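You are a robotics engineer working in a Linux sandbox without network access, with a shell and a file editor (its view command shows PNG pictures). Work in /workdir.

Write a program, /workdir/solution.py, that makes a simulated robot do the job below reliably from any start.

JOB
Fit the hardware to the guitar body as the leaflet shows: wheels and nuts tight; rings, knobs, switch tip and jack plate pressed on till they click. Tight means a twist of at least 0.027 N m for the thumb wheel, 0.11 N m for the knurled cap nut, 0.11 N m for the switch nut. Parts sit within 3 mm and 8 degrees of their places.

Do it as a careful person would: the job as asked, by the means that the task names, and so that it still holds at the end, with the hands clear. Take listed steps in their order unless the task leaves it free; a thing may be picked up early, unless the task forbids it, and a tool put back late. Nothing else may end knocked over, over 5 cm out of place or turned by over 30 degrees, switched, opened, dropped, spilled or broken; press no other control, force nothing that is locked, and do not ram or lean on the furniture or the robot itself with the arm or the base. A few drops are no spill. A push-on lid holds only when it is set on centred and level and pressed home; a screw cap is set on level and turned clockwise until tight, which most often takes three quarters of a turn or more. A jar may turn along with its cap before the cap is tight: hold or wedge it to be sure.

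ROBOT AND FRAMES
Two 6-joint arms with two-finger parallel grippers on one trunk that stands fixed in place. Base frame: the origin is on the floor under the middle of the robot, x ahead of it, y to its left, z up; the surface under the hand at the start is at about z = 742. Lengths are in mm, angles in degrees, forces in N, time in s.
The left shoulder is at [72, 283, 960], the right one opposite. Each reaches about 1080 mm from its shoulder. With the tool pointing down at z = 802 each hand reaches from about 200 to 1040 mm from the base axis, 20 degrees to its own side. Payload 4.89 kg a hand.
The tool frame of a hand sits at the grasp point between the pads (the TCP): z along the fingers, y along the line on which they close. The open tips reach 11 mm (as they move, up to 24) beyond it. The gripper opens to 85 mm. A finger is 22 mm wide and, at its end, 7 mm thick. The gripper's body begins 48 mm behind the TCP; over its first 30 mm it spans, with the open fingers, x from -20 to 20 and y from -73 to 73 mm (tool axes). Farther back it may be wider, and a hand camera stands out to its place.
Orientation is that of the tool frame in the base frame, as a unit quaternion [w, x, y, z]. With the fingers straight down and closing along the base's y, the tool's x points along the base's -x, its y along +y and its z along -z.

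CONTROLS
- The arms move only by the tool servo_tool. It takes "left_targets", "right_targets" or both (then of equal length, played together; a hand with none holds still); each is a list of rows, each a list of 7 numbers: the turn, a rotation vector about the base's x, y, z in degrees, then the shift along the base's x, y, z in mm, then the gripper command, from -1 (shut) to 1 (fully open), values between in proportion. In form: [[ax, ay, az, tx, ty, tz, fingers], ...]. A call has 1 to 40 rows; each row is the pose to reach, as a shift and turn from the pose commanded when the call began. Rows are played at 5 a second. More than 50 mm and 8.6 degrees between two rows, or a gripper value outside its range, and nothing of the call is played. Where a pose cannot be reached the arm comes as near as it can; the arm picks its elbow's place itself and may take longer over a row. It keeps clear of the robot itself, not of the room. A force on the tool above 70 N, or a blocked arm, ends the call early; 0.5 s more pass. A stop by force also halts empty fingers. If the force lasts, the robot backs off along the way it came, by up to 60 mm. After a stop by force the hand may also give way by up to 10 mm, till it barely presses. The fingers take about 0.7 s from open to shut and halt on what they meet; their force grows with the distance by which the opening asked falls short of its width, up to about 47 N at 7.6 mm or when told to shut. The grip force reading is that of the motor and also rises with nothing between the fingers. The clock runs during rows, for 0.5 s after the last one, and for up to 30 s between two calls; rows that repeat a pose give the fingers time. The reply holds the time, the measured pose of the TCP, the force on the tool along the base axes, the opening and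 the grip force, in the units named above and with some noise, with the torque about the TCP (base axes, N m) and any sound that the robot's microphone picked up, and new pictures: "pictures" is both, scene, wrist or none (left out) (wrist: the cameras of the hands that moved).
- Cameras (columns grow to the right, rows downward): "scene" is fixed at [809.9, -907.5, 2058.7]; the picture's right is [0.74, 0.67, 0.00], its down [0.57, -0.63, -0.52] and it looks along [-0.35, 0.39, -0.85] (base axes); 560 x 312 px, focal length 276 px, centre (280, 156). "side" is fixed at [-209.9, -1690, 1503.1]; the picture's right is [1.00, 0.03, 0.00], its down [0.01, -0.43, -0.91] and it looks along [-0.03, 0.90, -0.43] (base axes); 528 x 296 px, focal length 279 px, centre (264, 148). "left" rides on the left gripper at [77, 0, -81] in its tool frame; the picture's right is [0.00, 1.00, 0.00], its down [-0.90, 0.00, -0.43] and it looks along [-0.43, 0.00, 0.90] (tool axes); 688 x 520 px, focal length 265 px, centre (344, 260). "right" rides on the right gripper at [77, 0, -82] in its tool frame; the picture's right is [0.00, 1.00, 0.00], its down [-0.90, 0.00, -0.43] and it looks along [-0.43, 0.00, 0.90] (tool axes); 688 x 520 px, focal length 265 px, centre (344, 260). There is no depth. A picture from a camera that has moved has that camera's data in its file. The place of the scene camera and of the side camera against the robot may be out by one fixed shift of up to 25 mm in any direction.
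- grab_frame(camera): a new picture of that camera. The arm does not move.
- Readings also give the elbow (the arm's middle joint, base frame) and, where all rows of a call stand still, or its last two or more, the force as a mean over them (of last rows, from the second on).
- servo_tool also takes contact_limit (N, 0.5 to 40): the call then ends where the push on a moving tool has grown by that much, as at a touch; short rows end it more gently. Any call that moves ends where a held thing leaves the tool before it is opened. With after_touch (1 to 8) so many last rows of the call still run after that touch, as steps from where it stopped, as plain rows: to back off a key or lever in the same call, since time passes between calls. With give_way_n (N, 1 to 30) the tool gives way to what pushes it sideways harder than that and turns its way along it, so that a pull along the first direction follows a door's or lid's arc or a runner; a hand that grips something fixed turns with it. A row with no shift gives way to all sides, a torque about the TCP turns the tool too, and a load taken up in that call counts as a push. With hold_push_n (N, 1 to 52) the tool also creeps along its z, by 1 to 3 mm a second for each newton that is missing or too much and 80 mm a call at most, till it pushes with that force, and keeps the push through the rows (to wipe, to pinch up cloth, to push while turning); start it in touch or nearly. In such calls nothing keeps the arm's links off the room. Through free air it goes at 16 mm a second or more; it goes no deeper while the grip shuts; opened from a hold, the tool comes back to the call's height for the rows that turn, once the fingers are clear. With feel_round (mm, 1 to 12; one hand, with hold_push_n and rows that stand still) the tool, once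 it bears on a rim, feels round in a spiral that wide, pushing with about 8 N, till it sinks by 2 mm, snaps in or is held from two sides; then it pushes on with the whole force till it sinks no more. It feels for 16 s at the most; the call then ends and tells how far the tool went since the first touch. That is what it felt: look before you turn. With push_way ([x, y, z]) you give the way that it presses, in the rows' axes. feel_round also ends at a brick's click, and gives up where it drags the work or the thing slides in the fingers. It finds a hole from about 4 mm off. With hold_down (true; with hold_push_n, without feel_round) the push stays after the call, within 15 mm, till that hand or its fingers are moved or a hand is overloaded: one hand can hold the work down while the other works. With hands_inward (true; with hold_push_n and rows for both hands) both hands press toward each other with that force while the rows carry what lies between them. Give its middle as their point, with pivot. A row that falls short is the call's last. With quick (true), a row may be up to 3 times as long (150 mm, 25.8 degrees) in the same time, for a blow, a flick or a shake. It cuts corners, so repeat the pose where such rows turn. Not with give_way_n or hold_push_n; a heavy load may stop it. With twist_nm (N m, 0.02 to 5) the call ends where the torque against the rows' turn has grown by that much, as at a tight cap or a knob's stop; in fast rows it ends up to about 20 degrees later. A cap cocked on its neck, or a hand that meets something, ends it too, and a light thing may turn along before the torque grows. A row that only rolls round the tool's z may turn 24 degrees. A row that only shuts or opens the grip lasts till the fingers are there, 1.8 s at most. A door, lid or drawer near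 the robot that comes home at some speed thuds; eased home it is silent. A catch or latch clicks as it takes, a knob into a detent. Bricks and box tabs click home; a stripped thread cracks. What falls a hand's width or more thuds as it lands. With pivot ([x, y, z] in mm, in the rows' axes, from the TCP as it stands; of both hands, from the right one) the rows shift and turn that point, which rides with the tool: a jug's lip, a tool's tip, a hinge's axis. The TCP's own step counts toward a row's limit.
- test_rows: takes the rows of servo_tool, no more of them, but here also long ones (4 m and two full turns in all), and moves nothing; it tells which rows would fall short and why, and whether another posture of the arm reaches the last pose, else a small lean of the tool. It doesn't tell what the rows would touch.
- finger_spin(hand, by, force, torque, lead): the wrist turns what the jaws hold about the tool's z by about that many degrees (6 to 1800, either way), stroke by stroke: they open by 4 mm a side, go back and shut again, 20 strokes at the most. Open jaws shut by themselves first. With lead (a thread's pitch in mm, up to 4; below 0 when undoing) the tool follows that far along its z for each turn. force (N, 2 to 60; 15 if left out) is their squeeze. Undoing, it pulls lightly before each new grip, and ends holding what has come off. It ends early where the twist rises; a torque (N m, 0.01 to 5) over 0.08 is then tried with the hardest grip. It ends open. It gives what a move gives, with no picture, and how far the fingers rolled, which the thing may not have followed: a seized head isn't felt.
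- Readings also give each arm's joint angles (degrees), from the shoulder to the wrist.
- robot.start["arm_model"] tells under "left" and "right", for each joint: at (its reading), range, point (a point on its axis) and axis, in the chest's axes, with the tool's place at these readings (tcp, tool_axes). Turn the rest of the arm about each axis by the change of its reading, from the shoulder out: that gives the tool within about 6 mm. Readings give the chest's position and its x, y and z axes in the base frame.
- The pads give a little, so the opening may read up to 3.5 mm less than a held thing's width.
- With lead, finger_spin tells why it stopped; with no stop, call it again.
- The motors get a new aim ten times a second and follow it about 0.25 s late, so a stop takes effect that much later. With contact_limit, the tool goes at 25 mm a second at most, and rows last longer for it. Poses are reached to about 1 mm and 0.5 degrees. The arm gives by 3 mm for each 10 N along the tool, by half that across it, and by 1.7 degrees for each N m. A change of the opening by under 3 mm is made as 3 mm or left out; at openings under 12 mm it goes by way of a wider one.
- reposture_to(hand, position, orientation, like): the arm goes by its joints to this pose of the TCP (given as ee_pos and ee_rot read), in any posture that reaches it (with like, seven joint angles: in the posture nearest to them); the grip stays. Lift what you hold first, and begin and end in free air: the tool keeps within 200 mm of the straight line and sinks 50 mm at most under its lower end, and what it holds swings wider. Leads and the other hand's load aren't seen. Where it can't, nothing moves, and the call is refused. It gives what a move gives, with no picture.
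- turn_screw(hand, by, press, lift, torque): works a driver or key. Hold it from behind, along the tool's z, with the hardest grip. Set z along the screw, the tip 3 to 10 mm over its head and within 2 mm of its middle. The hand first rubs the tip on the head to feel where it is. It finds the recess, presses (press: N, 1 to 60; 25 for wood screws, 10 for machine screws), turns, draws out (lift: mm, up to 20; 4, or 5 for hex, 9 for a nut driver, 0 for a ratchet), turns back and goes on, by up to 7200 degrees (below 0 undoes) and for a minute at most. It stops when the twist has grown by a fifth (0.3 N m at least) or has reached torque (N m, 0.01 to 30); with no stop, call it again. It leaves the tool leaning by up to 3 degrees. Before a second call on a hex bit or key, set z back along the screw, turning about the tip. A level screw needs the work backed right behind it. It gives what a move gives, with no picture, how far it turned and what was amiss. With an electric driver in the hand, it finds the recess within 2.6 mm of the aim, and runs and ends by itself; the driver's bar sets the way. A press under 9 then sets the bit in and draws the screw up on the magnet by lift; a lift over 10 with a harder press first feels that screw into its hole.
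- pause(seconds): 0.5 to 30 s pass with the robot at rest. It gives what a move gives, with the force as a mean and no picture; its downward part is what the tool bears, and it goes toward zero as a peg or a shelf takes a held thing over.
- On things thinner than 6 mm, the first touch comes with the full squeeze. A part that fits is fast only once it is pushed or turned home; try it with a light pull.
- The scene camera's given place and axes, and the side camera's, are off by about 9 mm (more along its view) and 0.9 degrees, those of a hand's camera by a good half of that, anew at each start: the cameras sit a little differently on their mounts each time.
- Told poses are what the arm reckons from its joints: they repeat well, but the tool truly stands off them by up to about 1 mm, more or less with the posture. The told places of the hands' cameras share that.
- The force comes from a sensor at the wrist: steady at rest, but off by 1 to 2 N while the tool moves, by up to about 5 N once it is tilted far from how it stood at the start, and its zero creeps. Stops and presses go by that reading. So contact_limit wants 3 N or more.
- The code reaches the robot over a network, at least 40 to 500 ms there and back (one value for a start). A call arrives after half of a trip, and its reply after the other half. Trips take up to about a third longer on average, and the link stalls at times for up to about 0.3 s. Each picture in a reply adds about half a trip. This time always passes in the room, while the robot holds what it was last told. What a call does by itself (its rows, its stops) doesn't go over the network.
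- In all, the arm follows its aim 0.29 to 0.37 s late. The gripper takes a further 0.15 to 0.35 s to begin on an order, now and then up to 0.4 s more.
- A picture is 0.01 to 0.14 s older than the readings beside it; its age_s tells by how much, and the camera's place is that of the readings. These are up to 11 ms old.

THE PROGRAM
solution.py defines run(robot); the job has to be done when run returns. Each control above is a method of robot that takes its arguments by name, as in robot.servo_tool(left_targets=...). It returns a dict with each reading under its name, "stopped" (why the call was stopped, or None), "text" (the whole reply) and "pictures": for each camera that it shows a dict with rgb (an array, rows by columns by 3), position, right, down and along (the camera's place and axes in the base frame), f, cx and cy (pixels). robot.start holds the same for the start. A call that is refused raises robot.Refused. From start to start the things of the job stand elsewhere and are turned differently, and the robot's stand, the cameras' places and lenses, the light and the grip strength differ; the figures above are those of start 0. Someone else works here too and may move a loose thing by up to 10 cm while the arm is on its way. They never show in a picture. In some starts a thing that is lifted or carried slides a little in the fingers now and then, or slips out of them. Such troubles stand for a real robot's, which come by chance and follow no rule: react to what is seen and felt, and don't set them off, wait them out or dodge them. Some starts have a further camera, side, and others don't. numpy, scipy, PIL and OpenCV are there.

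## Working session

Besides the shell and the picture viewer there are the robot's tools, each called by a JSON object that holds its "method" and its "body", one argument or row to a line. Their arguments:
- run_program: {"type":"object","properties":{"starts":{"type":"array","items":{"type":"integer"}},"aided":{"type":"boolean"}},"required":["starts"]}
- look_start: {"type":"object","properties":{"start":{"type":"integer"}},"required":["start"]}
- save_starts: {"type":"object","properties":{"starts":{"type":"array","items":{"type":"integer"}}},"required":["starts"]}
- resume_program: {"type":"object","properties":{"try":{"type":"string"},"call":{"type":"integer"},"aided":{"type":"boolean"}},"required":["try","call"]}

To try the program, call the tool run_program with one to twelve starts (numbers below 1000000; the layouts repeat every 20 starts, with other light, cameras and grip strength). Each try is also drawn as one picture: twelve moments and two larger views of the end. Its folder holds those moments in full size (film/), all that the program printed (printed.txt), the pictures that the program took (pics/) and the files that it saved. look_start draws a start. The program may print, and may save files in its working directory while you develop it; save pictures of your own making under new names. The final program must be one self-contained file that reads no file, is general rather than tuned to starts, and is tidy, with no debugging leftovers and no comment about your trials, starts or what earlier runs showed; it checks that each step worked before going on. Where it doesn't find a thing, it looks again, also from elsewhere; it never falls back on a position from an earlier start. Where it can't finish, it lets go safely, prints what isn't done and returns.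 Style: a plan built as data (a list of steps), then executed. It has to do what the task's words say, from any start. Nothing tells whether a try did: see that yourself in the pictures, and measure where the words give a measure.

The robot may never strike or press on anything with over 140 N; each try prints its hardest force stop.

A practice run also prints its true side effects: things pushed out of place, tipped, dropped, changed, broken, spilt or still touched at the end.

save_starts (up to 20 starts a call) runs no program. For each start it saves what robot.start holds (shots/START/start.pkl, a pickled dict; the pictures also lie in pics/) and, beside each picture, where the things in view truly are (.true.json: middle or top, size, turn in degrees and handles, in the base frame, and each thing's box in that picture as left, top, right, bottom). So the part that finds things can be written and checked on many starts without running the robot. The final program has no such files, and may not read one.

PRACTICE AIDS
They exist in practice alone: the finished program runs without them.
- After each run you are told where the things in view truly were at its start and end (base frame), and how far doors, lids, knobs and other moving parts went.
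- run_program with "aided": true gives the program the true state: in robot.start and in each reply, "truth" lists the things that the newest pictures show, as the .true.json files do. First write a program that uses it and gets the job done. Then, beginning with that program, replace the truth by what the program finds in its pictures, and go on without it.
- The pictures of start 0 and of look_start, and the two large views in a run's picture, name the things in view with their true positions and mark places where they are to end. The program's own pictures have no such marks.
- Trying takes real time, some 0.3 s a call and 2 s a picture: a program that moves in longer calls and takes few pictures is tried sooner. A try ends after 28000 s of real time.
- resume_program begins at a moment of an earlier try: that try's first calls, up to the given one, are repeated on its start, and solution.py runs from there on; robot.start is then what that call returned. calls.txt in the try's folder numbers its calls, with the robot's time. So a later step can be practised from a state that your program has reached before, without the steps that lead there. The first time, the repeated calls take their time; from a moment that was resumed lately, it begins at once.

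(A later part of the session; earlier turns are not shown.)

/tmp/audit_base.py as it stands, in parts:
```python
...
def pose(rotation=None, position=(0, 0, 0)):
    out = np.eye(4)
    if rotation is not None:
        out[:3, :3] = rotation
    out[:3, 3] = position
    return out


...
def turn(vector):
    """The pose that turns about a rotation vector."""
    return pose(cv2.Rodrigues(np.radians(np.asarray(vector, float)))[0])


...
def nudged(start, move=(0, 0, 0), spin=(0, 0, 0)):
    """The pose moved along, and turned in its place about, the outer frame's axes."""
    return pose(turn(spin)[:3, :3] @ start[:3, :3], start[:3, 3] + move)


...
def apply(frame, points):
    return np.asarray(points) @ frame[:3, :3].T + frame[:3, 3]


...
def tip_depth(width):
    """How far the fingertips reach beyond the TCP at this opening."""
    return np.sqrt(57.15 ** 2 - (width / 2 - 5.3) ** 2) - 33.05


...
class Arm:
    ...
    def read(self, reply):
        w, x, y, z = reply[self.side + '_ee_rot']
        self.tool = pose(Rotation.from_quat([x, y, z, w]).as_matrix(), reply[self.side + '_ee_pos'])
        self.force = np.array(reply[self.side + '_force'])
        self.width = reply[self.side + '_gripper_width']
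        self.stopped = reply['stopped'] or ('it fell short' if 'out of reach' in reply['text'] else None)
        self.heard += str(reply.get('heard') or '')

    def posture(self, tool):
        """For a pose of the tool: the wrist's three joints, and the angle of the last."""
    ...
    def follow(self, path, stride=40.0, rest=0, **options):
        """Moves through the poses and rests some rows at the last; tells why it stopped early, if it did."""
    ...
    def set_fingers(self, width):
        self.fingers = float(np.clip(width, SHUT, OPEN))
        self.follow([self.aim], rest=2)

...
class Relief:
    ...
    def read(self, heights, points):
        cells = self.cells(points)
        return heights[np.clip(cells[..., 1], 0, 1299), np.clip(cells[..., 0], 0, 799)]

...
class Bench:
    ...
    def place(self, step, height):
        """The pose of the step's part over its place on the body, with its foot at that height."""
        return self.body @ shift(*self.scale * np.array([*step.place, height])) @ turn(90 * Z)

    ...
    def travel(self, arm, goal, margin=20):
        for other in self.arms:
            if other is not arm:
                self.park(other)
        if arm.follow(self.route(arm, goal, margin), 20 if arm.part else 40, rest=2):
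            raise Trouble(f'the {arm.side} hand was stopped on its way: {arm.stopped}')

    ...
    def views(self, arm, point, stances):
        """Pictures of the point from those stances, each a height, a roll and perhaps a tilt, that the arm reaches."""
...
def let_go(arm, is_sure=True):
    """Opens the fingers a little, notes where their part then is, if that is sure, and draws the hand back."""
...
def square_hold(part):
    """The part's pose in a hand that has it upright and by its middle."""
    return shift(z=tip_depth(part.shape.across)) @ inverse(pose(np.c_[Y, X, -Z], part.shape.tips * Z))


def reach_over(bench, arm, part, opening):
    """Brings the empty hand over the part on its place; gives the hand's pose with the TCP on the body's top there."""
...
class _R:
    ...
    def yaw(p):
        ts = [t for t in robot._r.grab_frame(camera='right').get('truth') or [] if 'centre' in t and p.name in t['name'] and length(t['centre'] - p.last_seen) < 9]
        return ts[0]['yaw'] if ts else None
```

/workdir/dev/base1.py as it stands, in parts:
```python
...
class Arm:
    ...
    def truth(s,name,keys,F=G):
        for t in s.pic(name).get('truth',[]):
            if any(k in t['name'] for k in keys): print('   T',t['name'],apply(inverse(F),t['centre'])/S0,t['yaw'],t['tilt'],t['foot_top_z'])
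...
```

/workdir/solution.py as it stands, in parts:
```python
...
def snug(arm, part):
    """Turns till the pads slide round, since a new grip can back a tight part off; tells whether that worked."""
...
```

View /tmp/a.png

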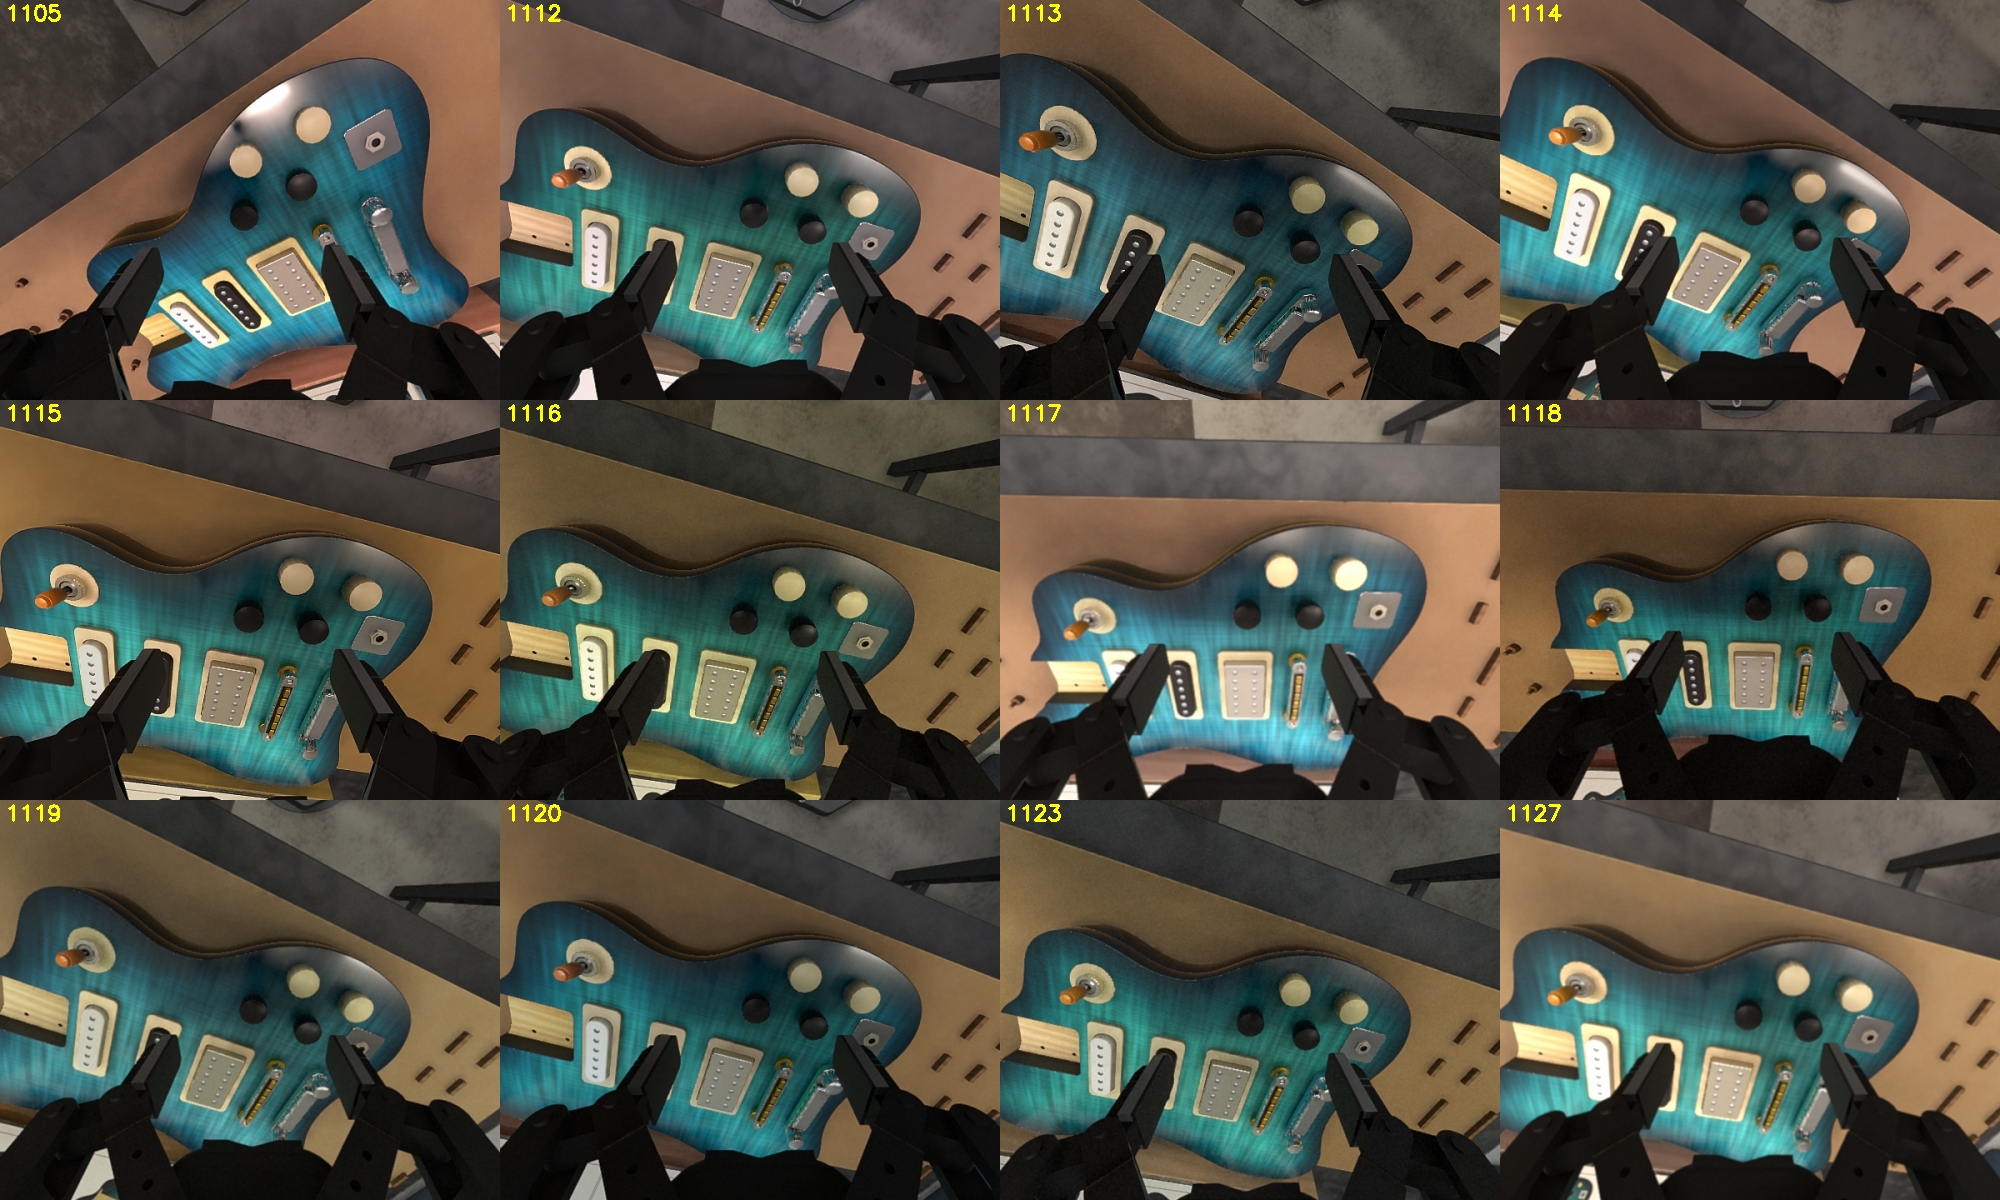

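```bash
cd /workdir; cp /tmp/audit5.py solution.py; tail -1 runs/036_start1118/calls.txt
```

```text
731 2250.3 s servo_tool
```

{"method": "resume_program", "body": {
  "try": "036_start1118",
  "call": 731,
  "aided": true
}}

```text
start 1118: the program crashed; ended at 2324 s after 48 calls; force stops 1, the hardest at 70 N; side effects: none; picture: runs/037_start1118/film.png
truly, at the start (base frame, mm): white pickup middle [764.0, 268.0, 760.0], turned 0.0 degrees; black pickup middle [708.0, 268.0, 760.0], turned 0.0 degrees; wide silver pickup middle [838.0, 323.0, 747.0], turned -90.0 degrees; guitar bridge middle [577.0, 314.0, 759.0], turned 0.0 degrees; tailpiece middle [528.0, 314.0, 759.0], turned 0.0 degrees; switch washer middle [519.0, -329.0, 754.0], turned -90.0 degrees; narrow pickup ring middle [764.0, 372.0, 756.0], turned 0.0 degrees; narrow pickup ring middle [708.0, 372.0, 756.0], turned 0.0 degrees; wide pickup ring middle [644.0, 372.0, 756.0], turned 0.0 degrees; thumb wheel middle [519.0, -208.0, 756.0], turned -90.0 degrees; knurled cap nut middle [580.0, -208.0, 760.0], turned -90.0 degrees; thumb wheel middle [519.0, -269.0, 756.0], turned -90.0 degrees; knurled cap nut middle [580.0, -269.0, 760.0], turned -90.0 degrees; black knob middle [641.0, -209.0, 761.0], turned -90.0 degrees; black knob middle [640.0, -269.0, 761.0], turned -90.0 degrees; cream knob middle [701.0, -209.0, 761.0], turned -90.0 degrees
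truly, at the end (base frame, mm): white pickup middle [637.0, -42.0, 784.0], turned -90.0 degrees; black pickup middle [637.0, 8.0, 784.0], turned 90.0 degrees; wide silver pickup middle [637.0, 64.0, 784.0], turned -90.0 degrees; guitar bridge middle [637.0, 108.0, 799.0], turned -90.0 degrees; tailpiece middle [637.0, 147.0, 796.0], turned -90.0 degrees; switch washer middle [563.0, -53.0, 787.0], turned -61.0 degrees; narrow pickup ring middle [637.0, -42.0, 788.0], turned -90.0 degrees; narrow pickup ring middle [637.0, 8.0, 788.0], turned -90.0 degrees; wide pickup ring middle [637.0, 64.0, 788.0], turned -90.0 degrees; knurled cap nut middle [675.0, 147.0, 803.0], turned -105.0 degrees; thumb wheel middle [603.0, 108.0, 791.0], turned 52.0 degrees; knurled cap nut middle [599.0, 147.0, 803.0], turned -61.0 degrees; black knob middle [555.0, 111.0, 797.0], turned -92.0 degrees; black knob middle [555.0, 66.0, 797.0], turned -90.0 degrees; cream knob middle [523.0, 133.0, 797.0], turned -60.0 degrees; cream knob middle [521.0, 89.0, 797.0], turned -60.0 degrees
beside/above/tilt: tailpiece 0.6/0.4/0; thumb wheel 0.3/0.0/0; thumb wheel 0.5/0.0/0; bridge 0.9/0.3/0; cap nut 0.6/0.6/0; cap nut 0.4/0.6/0; silver pickup 0.9/0.2/0; black pickup 0.5/0.2/0; white pickup 0.9/0.2/0; wide ring 0.6/-0.9/0; narrow ring 0.5/-0.9/0; narrow ring 0.1/-0.9/0; jack plate 0.4/0.3/0; switch washer 0.3/-0.3/0; switch nut 0.3/-0.8/0; switch tip unlisted; cream knob 0.5/0.9/0; cream knob 0.4/0.9/0; black knob 0.4/0.9/0; black knob 0.5/0.9/0
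cap nut yaw -60.0 -60.0 pull True -> -61.0 
cap nut yaw -103.0 -103.0 pull True -> -105.0 
switch nut yaw None None pull True -> None 
Traceback (most recent call last):
  File "solution.py", line 1916, in run
    tool = nudged(reach_over(bench, arm, p, shape.across + 8), (p.step.seat * bench.scale + shape.tips + tip_depth(shape.across)) * Z, 22 * Z)
                  ~~~~~~~~~~^^^^^^^^^^^^^^^^^^^^^^^^^^^^^^^^^
  File "solution.py", line 1662, in reach_over
    raise Trouble(f'the {arm.side} hand does not reach the place of the {part.name}')
<run_path>.Trouble: the right hand does not reach the place of the thumb wheel
```

```bash
cd /workdir; cp dev/final_035.py solution.py; cmp solution.py runs/036_start1118/solution.py && echo "solution.py is the file that ran in batch 036"
```

```text
solution.py is the file that ran in batch 036
```

```bash
cd /workdir; python3 - <<'E'
old=open('dev/final_026.py').read(); new=open('dev/final_035.py').read()
s=new+open('/tmp/audit_base.py').read()[len(old):]
s+='''    def switch():
        robot.truth.clear()
        for spot in ((-100, -190, 0), (-110, -260, 0)): bench.views(arm, apply(bench.body, spot), [(50, 0), (50, 60)])
        return [(t['name'], t['centre'], t['yaw'], t['tilt']) for t in robot.truth.values() if t['name'].startswith('switch')]
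    def low(p): return (p.step.seat * bench.scale + p.shape.tips + tip_depth(p.shape.across)) * Z
    p = bench.parts[14]; print('before', switch())
    arm.follow([nudged(reach_over(bench, arm, p, p.shape.across + 8), low(p))], 2.5, rest=3, contact_limit=6)
    print('pull', snug(arm, p)); let_go(arm); print('after', switch())
    for p in bench.parts[1:3]:
        try:
            tool = min((nudged(bench.place(p.step, 0) @ turn(Z * a) @ pose(square_hold(p)[:3, :3].T), low(p), 22 * Z) for a in (0, 180)), key=lambda t: abs(arm.posture(t)[1]))
            bench.travel(arm, nudged(tool, 40 * Z), 4); arm.set_fingers(p.shape.across + 8); out = [p.name, yaw(p)]
            out += [arm.follow([tool], 1.5, rest=3, contact_limit=5), yaw(p), 'pull', snug(arm, p), '->', yaw(p)]; let_go(arm)
            print(*out, yaw(p), arm.heard)
        except Trouble as e: print(p.name, e)
'''
open('solution.py','w').write(s)
E
python3 -m py_compile solution.py && echo ok
```

```text
ok
```

{"method": "resume_program", "body": {
  "try": "036_start1118",
  "call": 731,
  "aided": true
}}

```text
start 1118: the program ran to its end; ended at 2345 s after 53 calls; force stops 0; side effects: none; picture: runs/038_start1118/film.png
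truly, at the start (base frame, mm): white pickup middle [764.0, 268.0, 760.0], turned 0.0 degrees; black pickup middle [708.0, 268.0, 760.0], turned 0.0 degrees; wide silver pickup middle [838.0, 323.0, 747.0], turned -90.0 degrees; guitar bridge middle [577.0, 314.0, 759.0], turned 0.0 degrees; tailpiece middle [528.0, 314.0, 759.0], turned 0.0 degrees; switch washer middle [519.0, -329.0, 754.0], turned -90.0 degrees; narrow pickup ring middle [764.0, 372.0, 756.0], turned 0.0 degrees; narrow pickup ring middle [708.0, 372.0, 756.0], turned 0.0 degrees; wide pickup ring middle [644.0, 372.0, 756.0], turned 0.0 degrees; thumb wheel middle [519.0, -208.0, 756.0], turned -90.0 degrees; knurled cap nut middle [580.0, -208.0, 760.0], turned -90.0 degrees; thumb wheel middle [519.0, -269.0, 756.0], turned -90.0 degrees; knurled cap nut middle [580.0, -269.0, 760.0], turned -90.0 degrees; black knob middle [641.0, -209.0, 761.0], turned -90.0 degrees; black knob middle [640.0, -269.0, 761.0], turned -90.0 degrees; cream knob middle [701.0, -209.0, 761.0], turned -90.0 degrees
truly, at the end (base frame, mm): white pickup middle [637.0, -41.0, 784.0], turned -90.0 degrees; black pickup middle [637.0, 9.0, 784.0], turned 90.0 degrees; wide silver pickup middle [638.0, 64.0, 784.0], turned -90.0 degrees; guitar bridge middle [638.0, 108.0, 799.0], turned -90.0 degrees; tailpiece middle [638.0, 148.0, 796.0], turned -90.0 degrees; switch washer middle [563.0, -52.0, 787.0], turned -62.0 degrees; narrow pickup ring middle [637.0, -42.0, 788.0], turned -90.0 degrees; narrow pickup ring middle [637.0, 9.0, 788.0], turned -90.0 degrees; wide pickup ring middle [637.0, 65.0, 788.0], turned -90.0 degrees; knurled cap nut middle [676.0, 148.0, 803.0], turned -103.0 degrees; thumb wheel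 middle [603.0, 109.0, 791.0], turned 52.0 degrees; knurled cap nut middle [600.0, 148.0, 803.0], turned -61.0 degrees; black knob middle [556.0, 112.0, 797.0], turned -92.0 degrees; black knob middle [555.0, 67.0, 797.0], turned -90.0 degrees; cream knob middle [524.0, 135.0, 797.0], turned -60.0 degrees; cream knob middle [522.0, 90.0, 797.0], turned -60.0 degrees
before [('switch washer', [563.0, -53.0, 787.0], -61.0, 0), ('switch nut', [563.0, -53.0, 790.0], 114.0, 0)]
pull True
after [('switch washer', [563.0, -53.0, 787.0], -62.0, 0), ('switch nut', [563.0, -53.0, 790.0], 114.0, 0)]
thumb wheel 51.0 None 51.0 pull True -> 51.0 51.0 
thumb wheel 63.0 stopped in row 30 (right hand): the force on the tool changed by as much as was asked; the commanded pose now lies on the row's line, as far along as the tool got 63.0 pull True -> 52.0 52.0
```

```bash
cd /workdir; cp dev/final_035.py solution.py; cmp solution.py runs/036_start1118/solution.py && echo "solution.py is the file that ran in batch 036"; grep -nE "open\(|pickle|truth|# dev|note\(" solution.py; python3 -m py_compile solution.py && echo compiles
```

```text
solution.py is the file that ran in batch 036
compiles
```

```bash
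cd /workdir; python3 - <<'E'
old=open('dev/final_026.py').read(); new=open('dev/final_035.py').read()
s=new+open('/tmp/audit_base.py').read()[len(old):]
s+='''    def low(p): return (p.step.seat * bench.scale + p.shape.tips + tip_depth(p.shape.across)) * Z
    def both(): return [yaw(q) for q in bench.parts[1:3]]
    for p in bench.parts[1:3]:
        try:
            tool = min((nudged(bench.place(p.step, 0) @ turn(Z * a) @ pose(square_hold(p)[:3, :3].T), low(p), 15 * Z) for a in (0, 180)), key=lambda t: abs(arm.posture(t)[1]))
            bench.travel(arm, nudged(tool, 40 * Z), 4); arm.set_fingers(p.shape.across + 8); out = [p.name, both()]
            out += [bool(arm.follow([tool], 1.5, rest=3, contact_limit=5)), both()]
            arm.set_fingers(p.shape.across - 3); out += ['gripped', both()]
            for k in range(6): arm.follow([arm.aim @ turn(5 * Z)]); out += [(arm.mz, both())]
            arm.set_fingers(p.shape.across + 8); let_go(arm)
            print(*out, 'up', both(), arm.heard)
        except Trouble as e: print(p.name, e)
    for p in (bench.parts[4], bench.parts[5], bench.parts[14]):
        try:
            tool = nudged(reach_over(bench, arm, p, p.shape.across + 8), low(p)); out = [p.name, yaw(p)]
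            arm.follow([tool], 2.5, rest=3, contact_limit=6); out += [yaw(p), 'pull', snug(arm, p), '->', yaw(p)]; let_go(arm)
            print(*out, yaw(p), arm.heard)
        except Trouble as e: print(p.name, e)
'''
open('solution.py','w').write(s); open('/tmp/audit6.py','w').write(s)
E
python3 -m py_compile solution.py && echo ok; tail -1 runs/036_start1112/calls.txt
```

```text
ok
624 2326.5 s servo_tool
```

{"method": "resume_program", "body": {
  "try": "036_start1112",
  "call": 624,
  "aided": true
}}

```text
start 1112: the program ran to its end; ended at 2471 s after 107 calls; force stops 0; side effects: none; picture: runs/039_start1112/film.png
truly, at the start (base frame, mm): white pickup middle [860.0, 318.0, 745.0], turned 113.0 degrees; black pickup middle [874.0, 221.0, 745.0], turned 92.0 degrees; wide silver pickup middle [801.0, 397.0, 745.0], turned 101.0 degrees; guitar bridge middle [599.0, 249.0, 757.0], turned 2.0 degrees; tailpiece middle [548.0, 248.0, 758.0], turned 2.0 degrees; switch washer middle [565.0, -425.0, 752.0], turned -88.0 degrees; narrow pickup ring middle [793.0, 318.0, 754.0], turned 2.0 degrees; narrow pickup ring middle [734.0, 316.0, 754.0], turned 2.0 degrees; wide pickup ring middle [667.0, 313.0, 754.0], turned 2.0 degrees; thumb wheel middle [561.0, -298.0, 754.0], turned -88.0 degrees; knurled cap nut middle [624.0, -296.0, 759.0], turned -88.0 degrees; thumb wheel middle [563.0, -362.0, 754.0], turned -88.0 degrees; knurled cap nut middle [626.0, -359.0, 759.0], turned -88.0 degrees; black knob middle [687.0, -294.0, 759.0], turned -88.0 degrees; black knob middle [690.0, -357.0, 759.0], turned -88.0 degrees; cream knob middle [751.0, -292.0, 759.0], turned -88.0 degrees
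truly, at the end (base frame, mm): white pickup middle [676.0, -118.0, 784.0], turned 92.0 degrees; black pickup middle [674.0, -65.0, 784.0], turned -88.0 degrees; wide silver pickup middle [672.0, -7.0, 784.0], turned 92.0 degrees; guitar bridge middle [671.0, 38.0, 799.0], turned 92.0 degrees; tailpiece middle [669.0, 80.0, 796.0], turned 92.0 degrees; switch washer middle [600.0, -132.0, 787.0], turned -60.0 degrees; narrow pickup ring middle [676.0, -118.0, 788.0], turned -88.0 degrees; narrow pickup ring middle [674.0, -65.0, 788.0], turned -88.0 degrees; wide pickup ring middle [672.0, -7.0, 788.0], turned -88.0 degrees; thumb wheel middle [707.0, 40.0, 791.0], turned -133.0 degrees; knurled cap nut middle [709.0, 81.0, 804.0], turned 153.0 degrees; thumb wheel middle [635.0, 38.0, 791.0], turned -142.0 degrees; knurled cap nut middle [630.0, 79.0, 804.0], turned 154.0 degrees; cream knob middle [551.0, 61.0, 798.0], turned -58.0 degrees; cream knob middle [551.0, 15.0, 798.0], turned -57.0 degrees; switch nut middle [599.0, -132.0, 790.0], turned -32.0 degrees
thumb wheel [-133.0, -142.0] False [-133.0, -142.0] gripped [-132.0, -142.0] (0.05, [-133.0, -142.0]) (0.14, [-133.0, -142.0]) (0.12, [-133.0, -142.0]) (0.07, [-133.0, -142.0]) (0.06, [-133.0, -142.0]) (0.09, [-133.0, -142.0]) up [-133.0, -142.0] 
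thumb wheel [-133.0, -142.0] False [-133.0, -142.0] gripped [-133.0, -141.0] (0.02, [-133.0, -142.0]) (-0.03, [-133.0, -141.0]) (0.05, [-133.0, -142.0]) (0.14, [-133.0, -142.0]) (0.11, [-133.0, -142.0]) (0.15, [-133.0, -142.0]) up [-133.0, -142.0] 
cap nut 155.0 155.0 pull True -> 153.0 153.0 
cap nut 154.0 154.0 pull True -> 154.0 154.0 
switch nut -31.0 -31.0 pull True -> -32.0 -32.0
```

```bash
cd /workdir; cp dev/final_035.py solution.py; cmp solution.py runs/036_start1112/solution.py && echo "solution.py is the file that ran in batch 036"
```

```text
solution.py is the file that ran in batch 036
```

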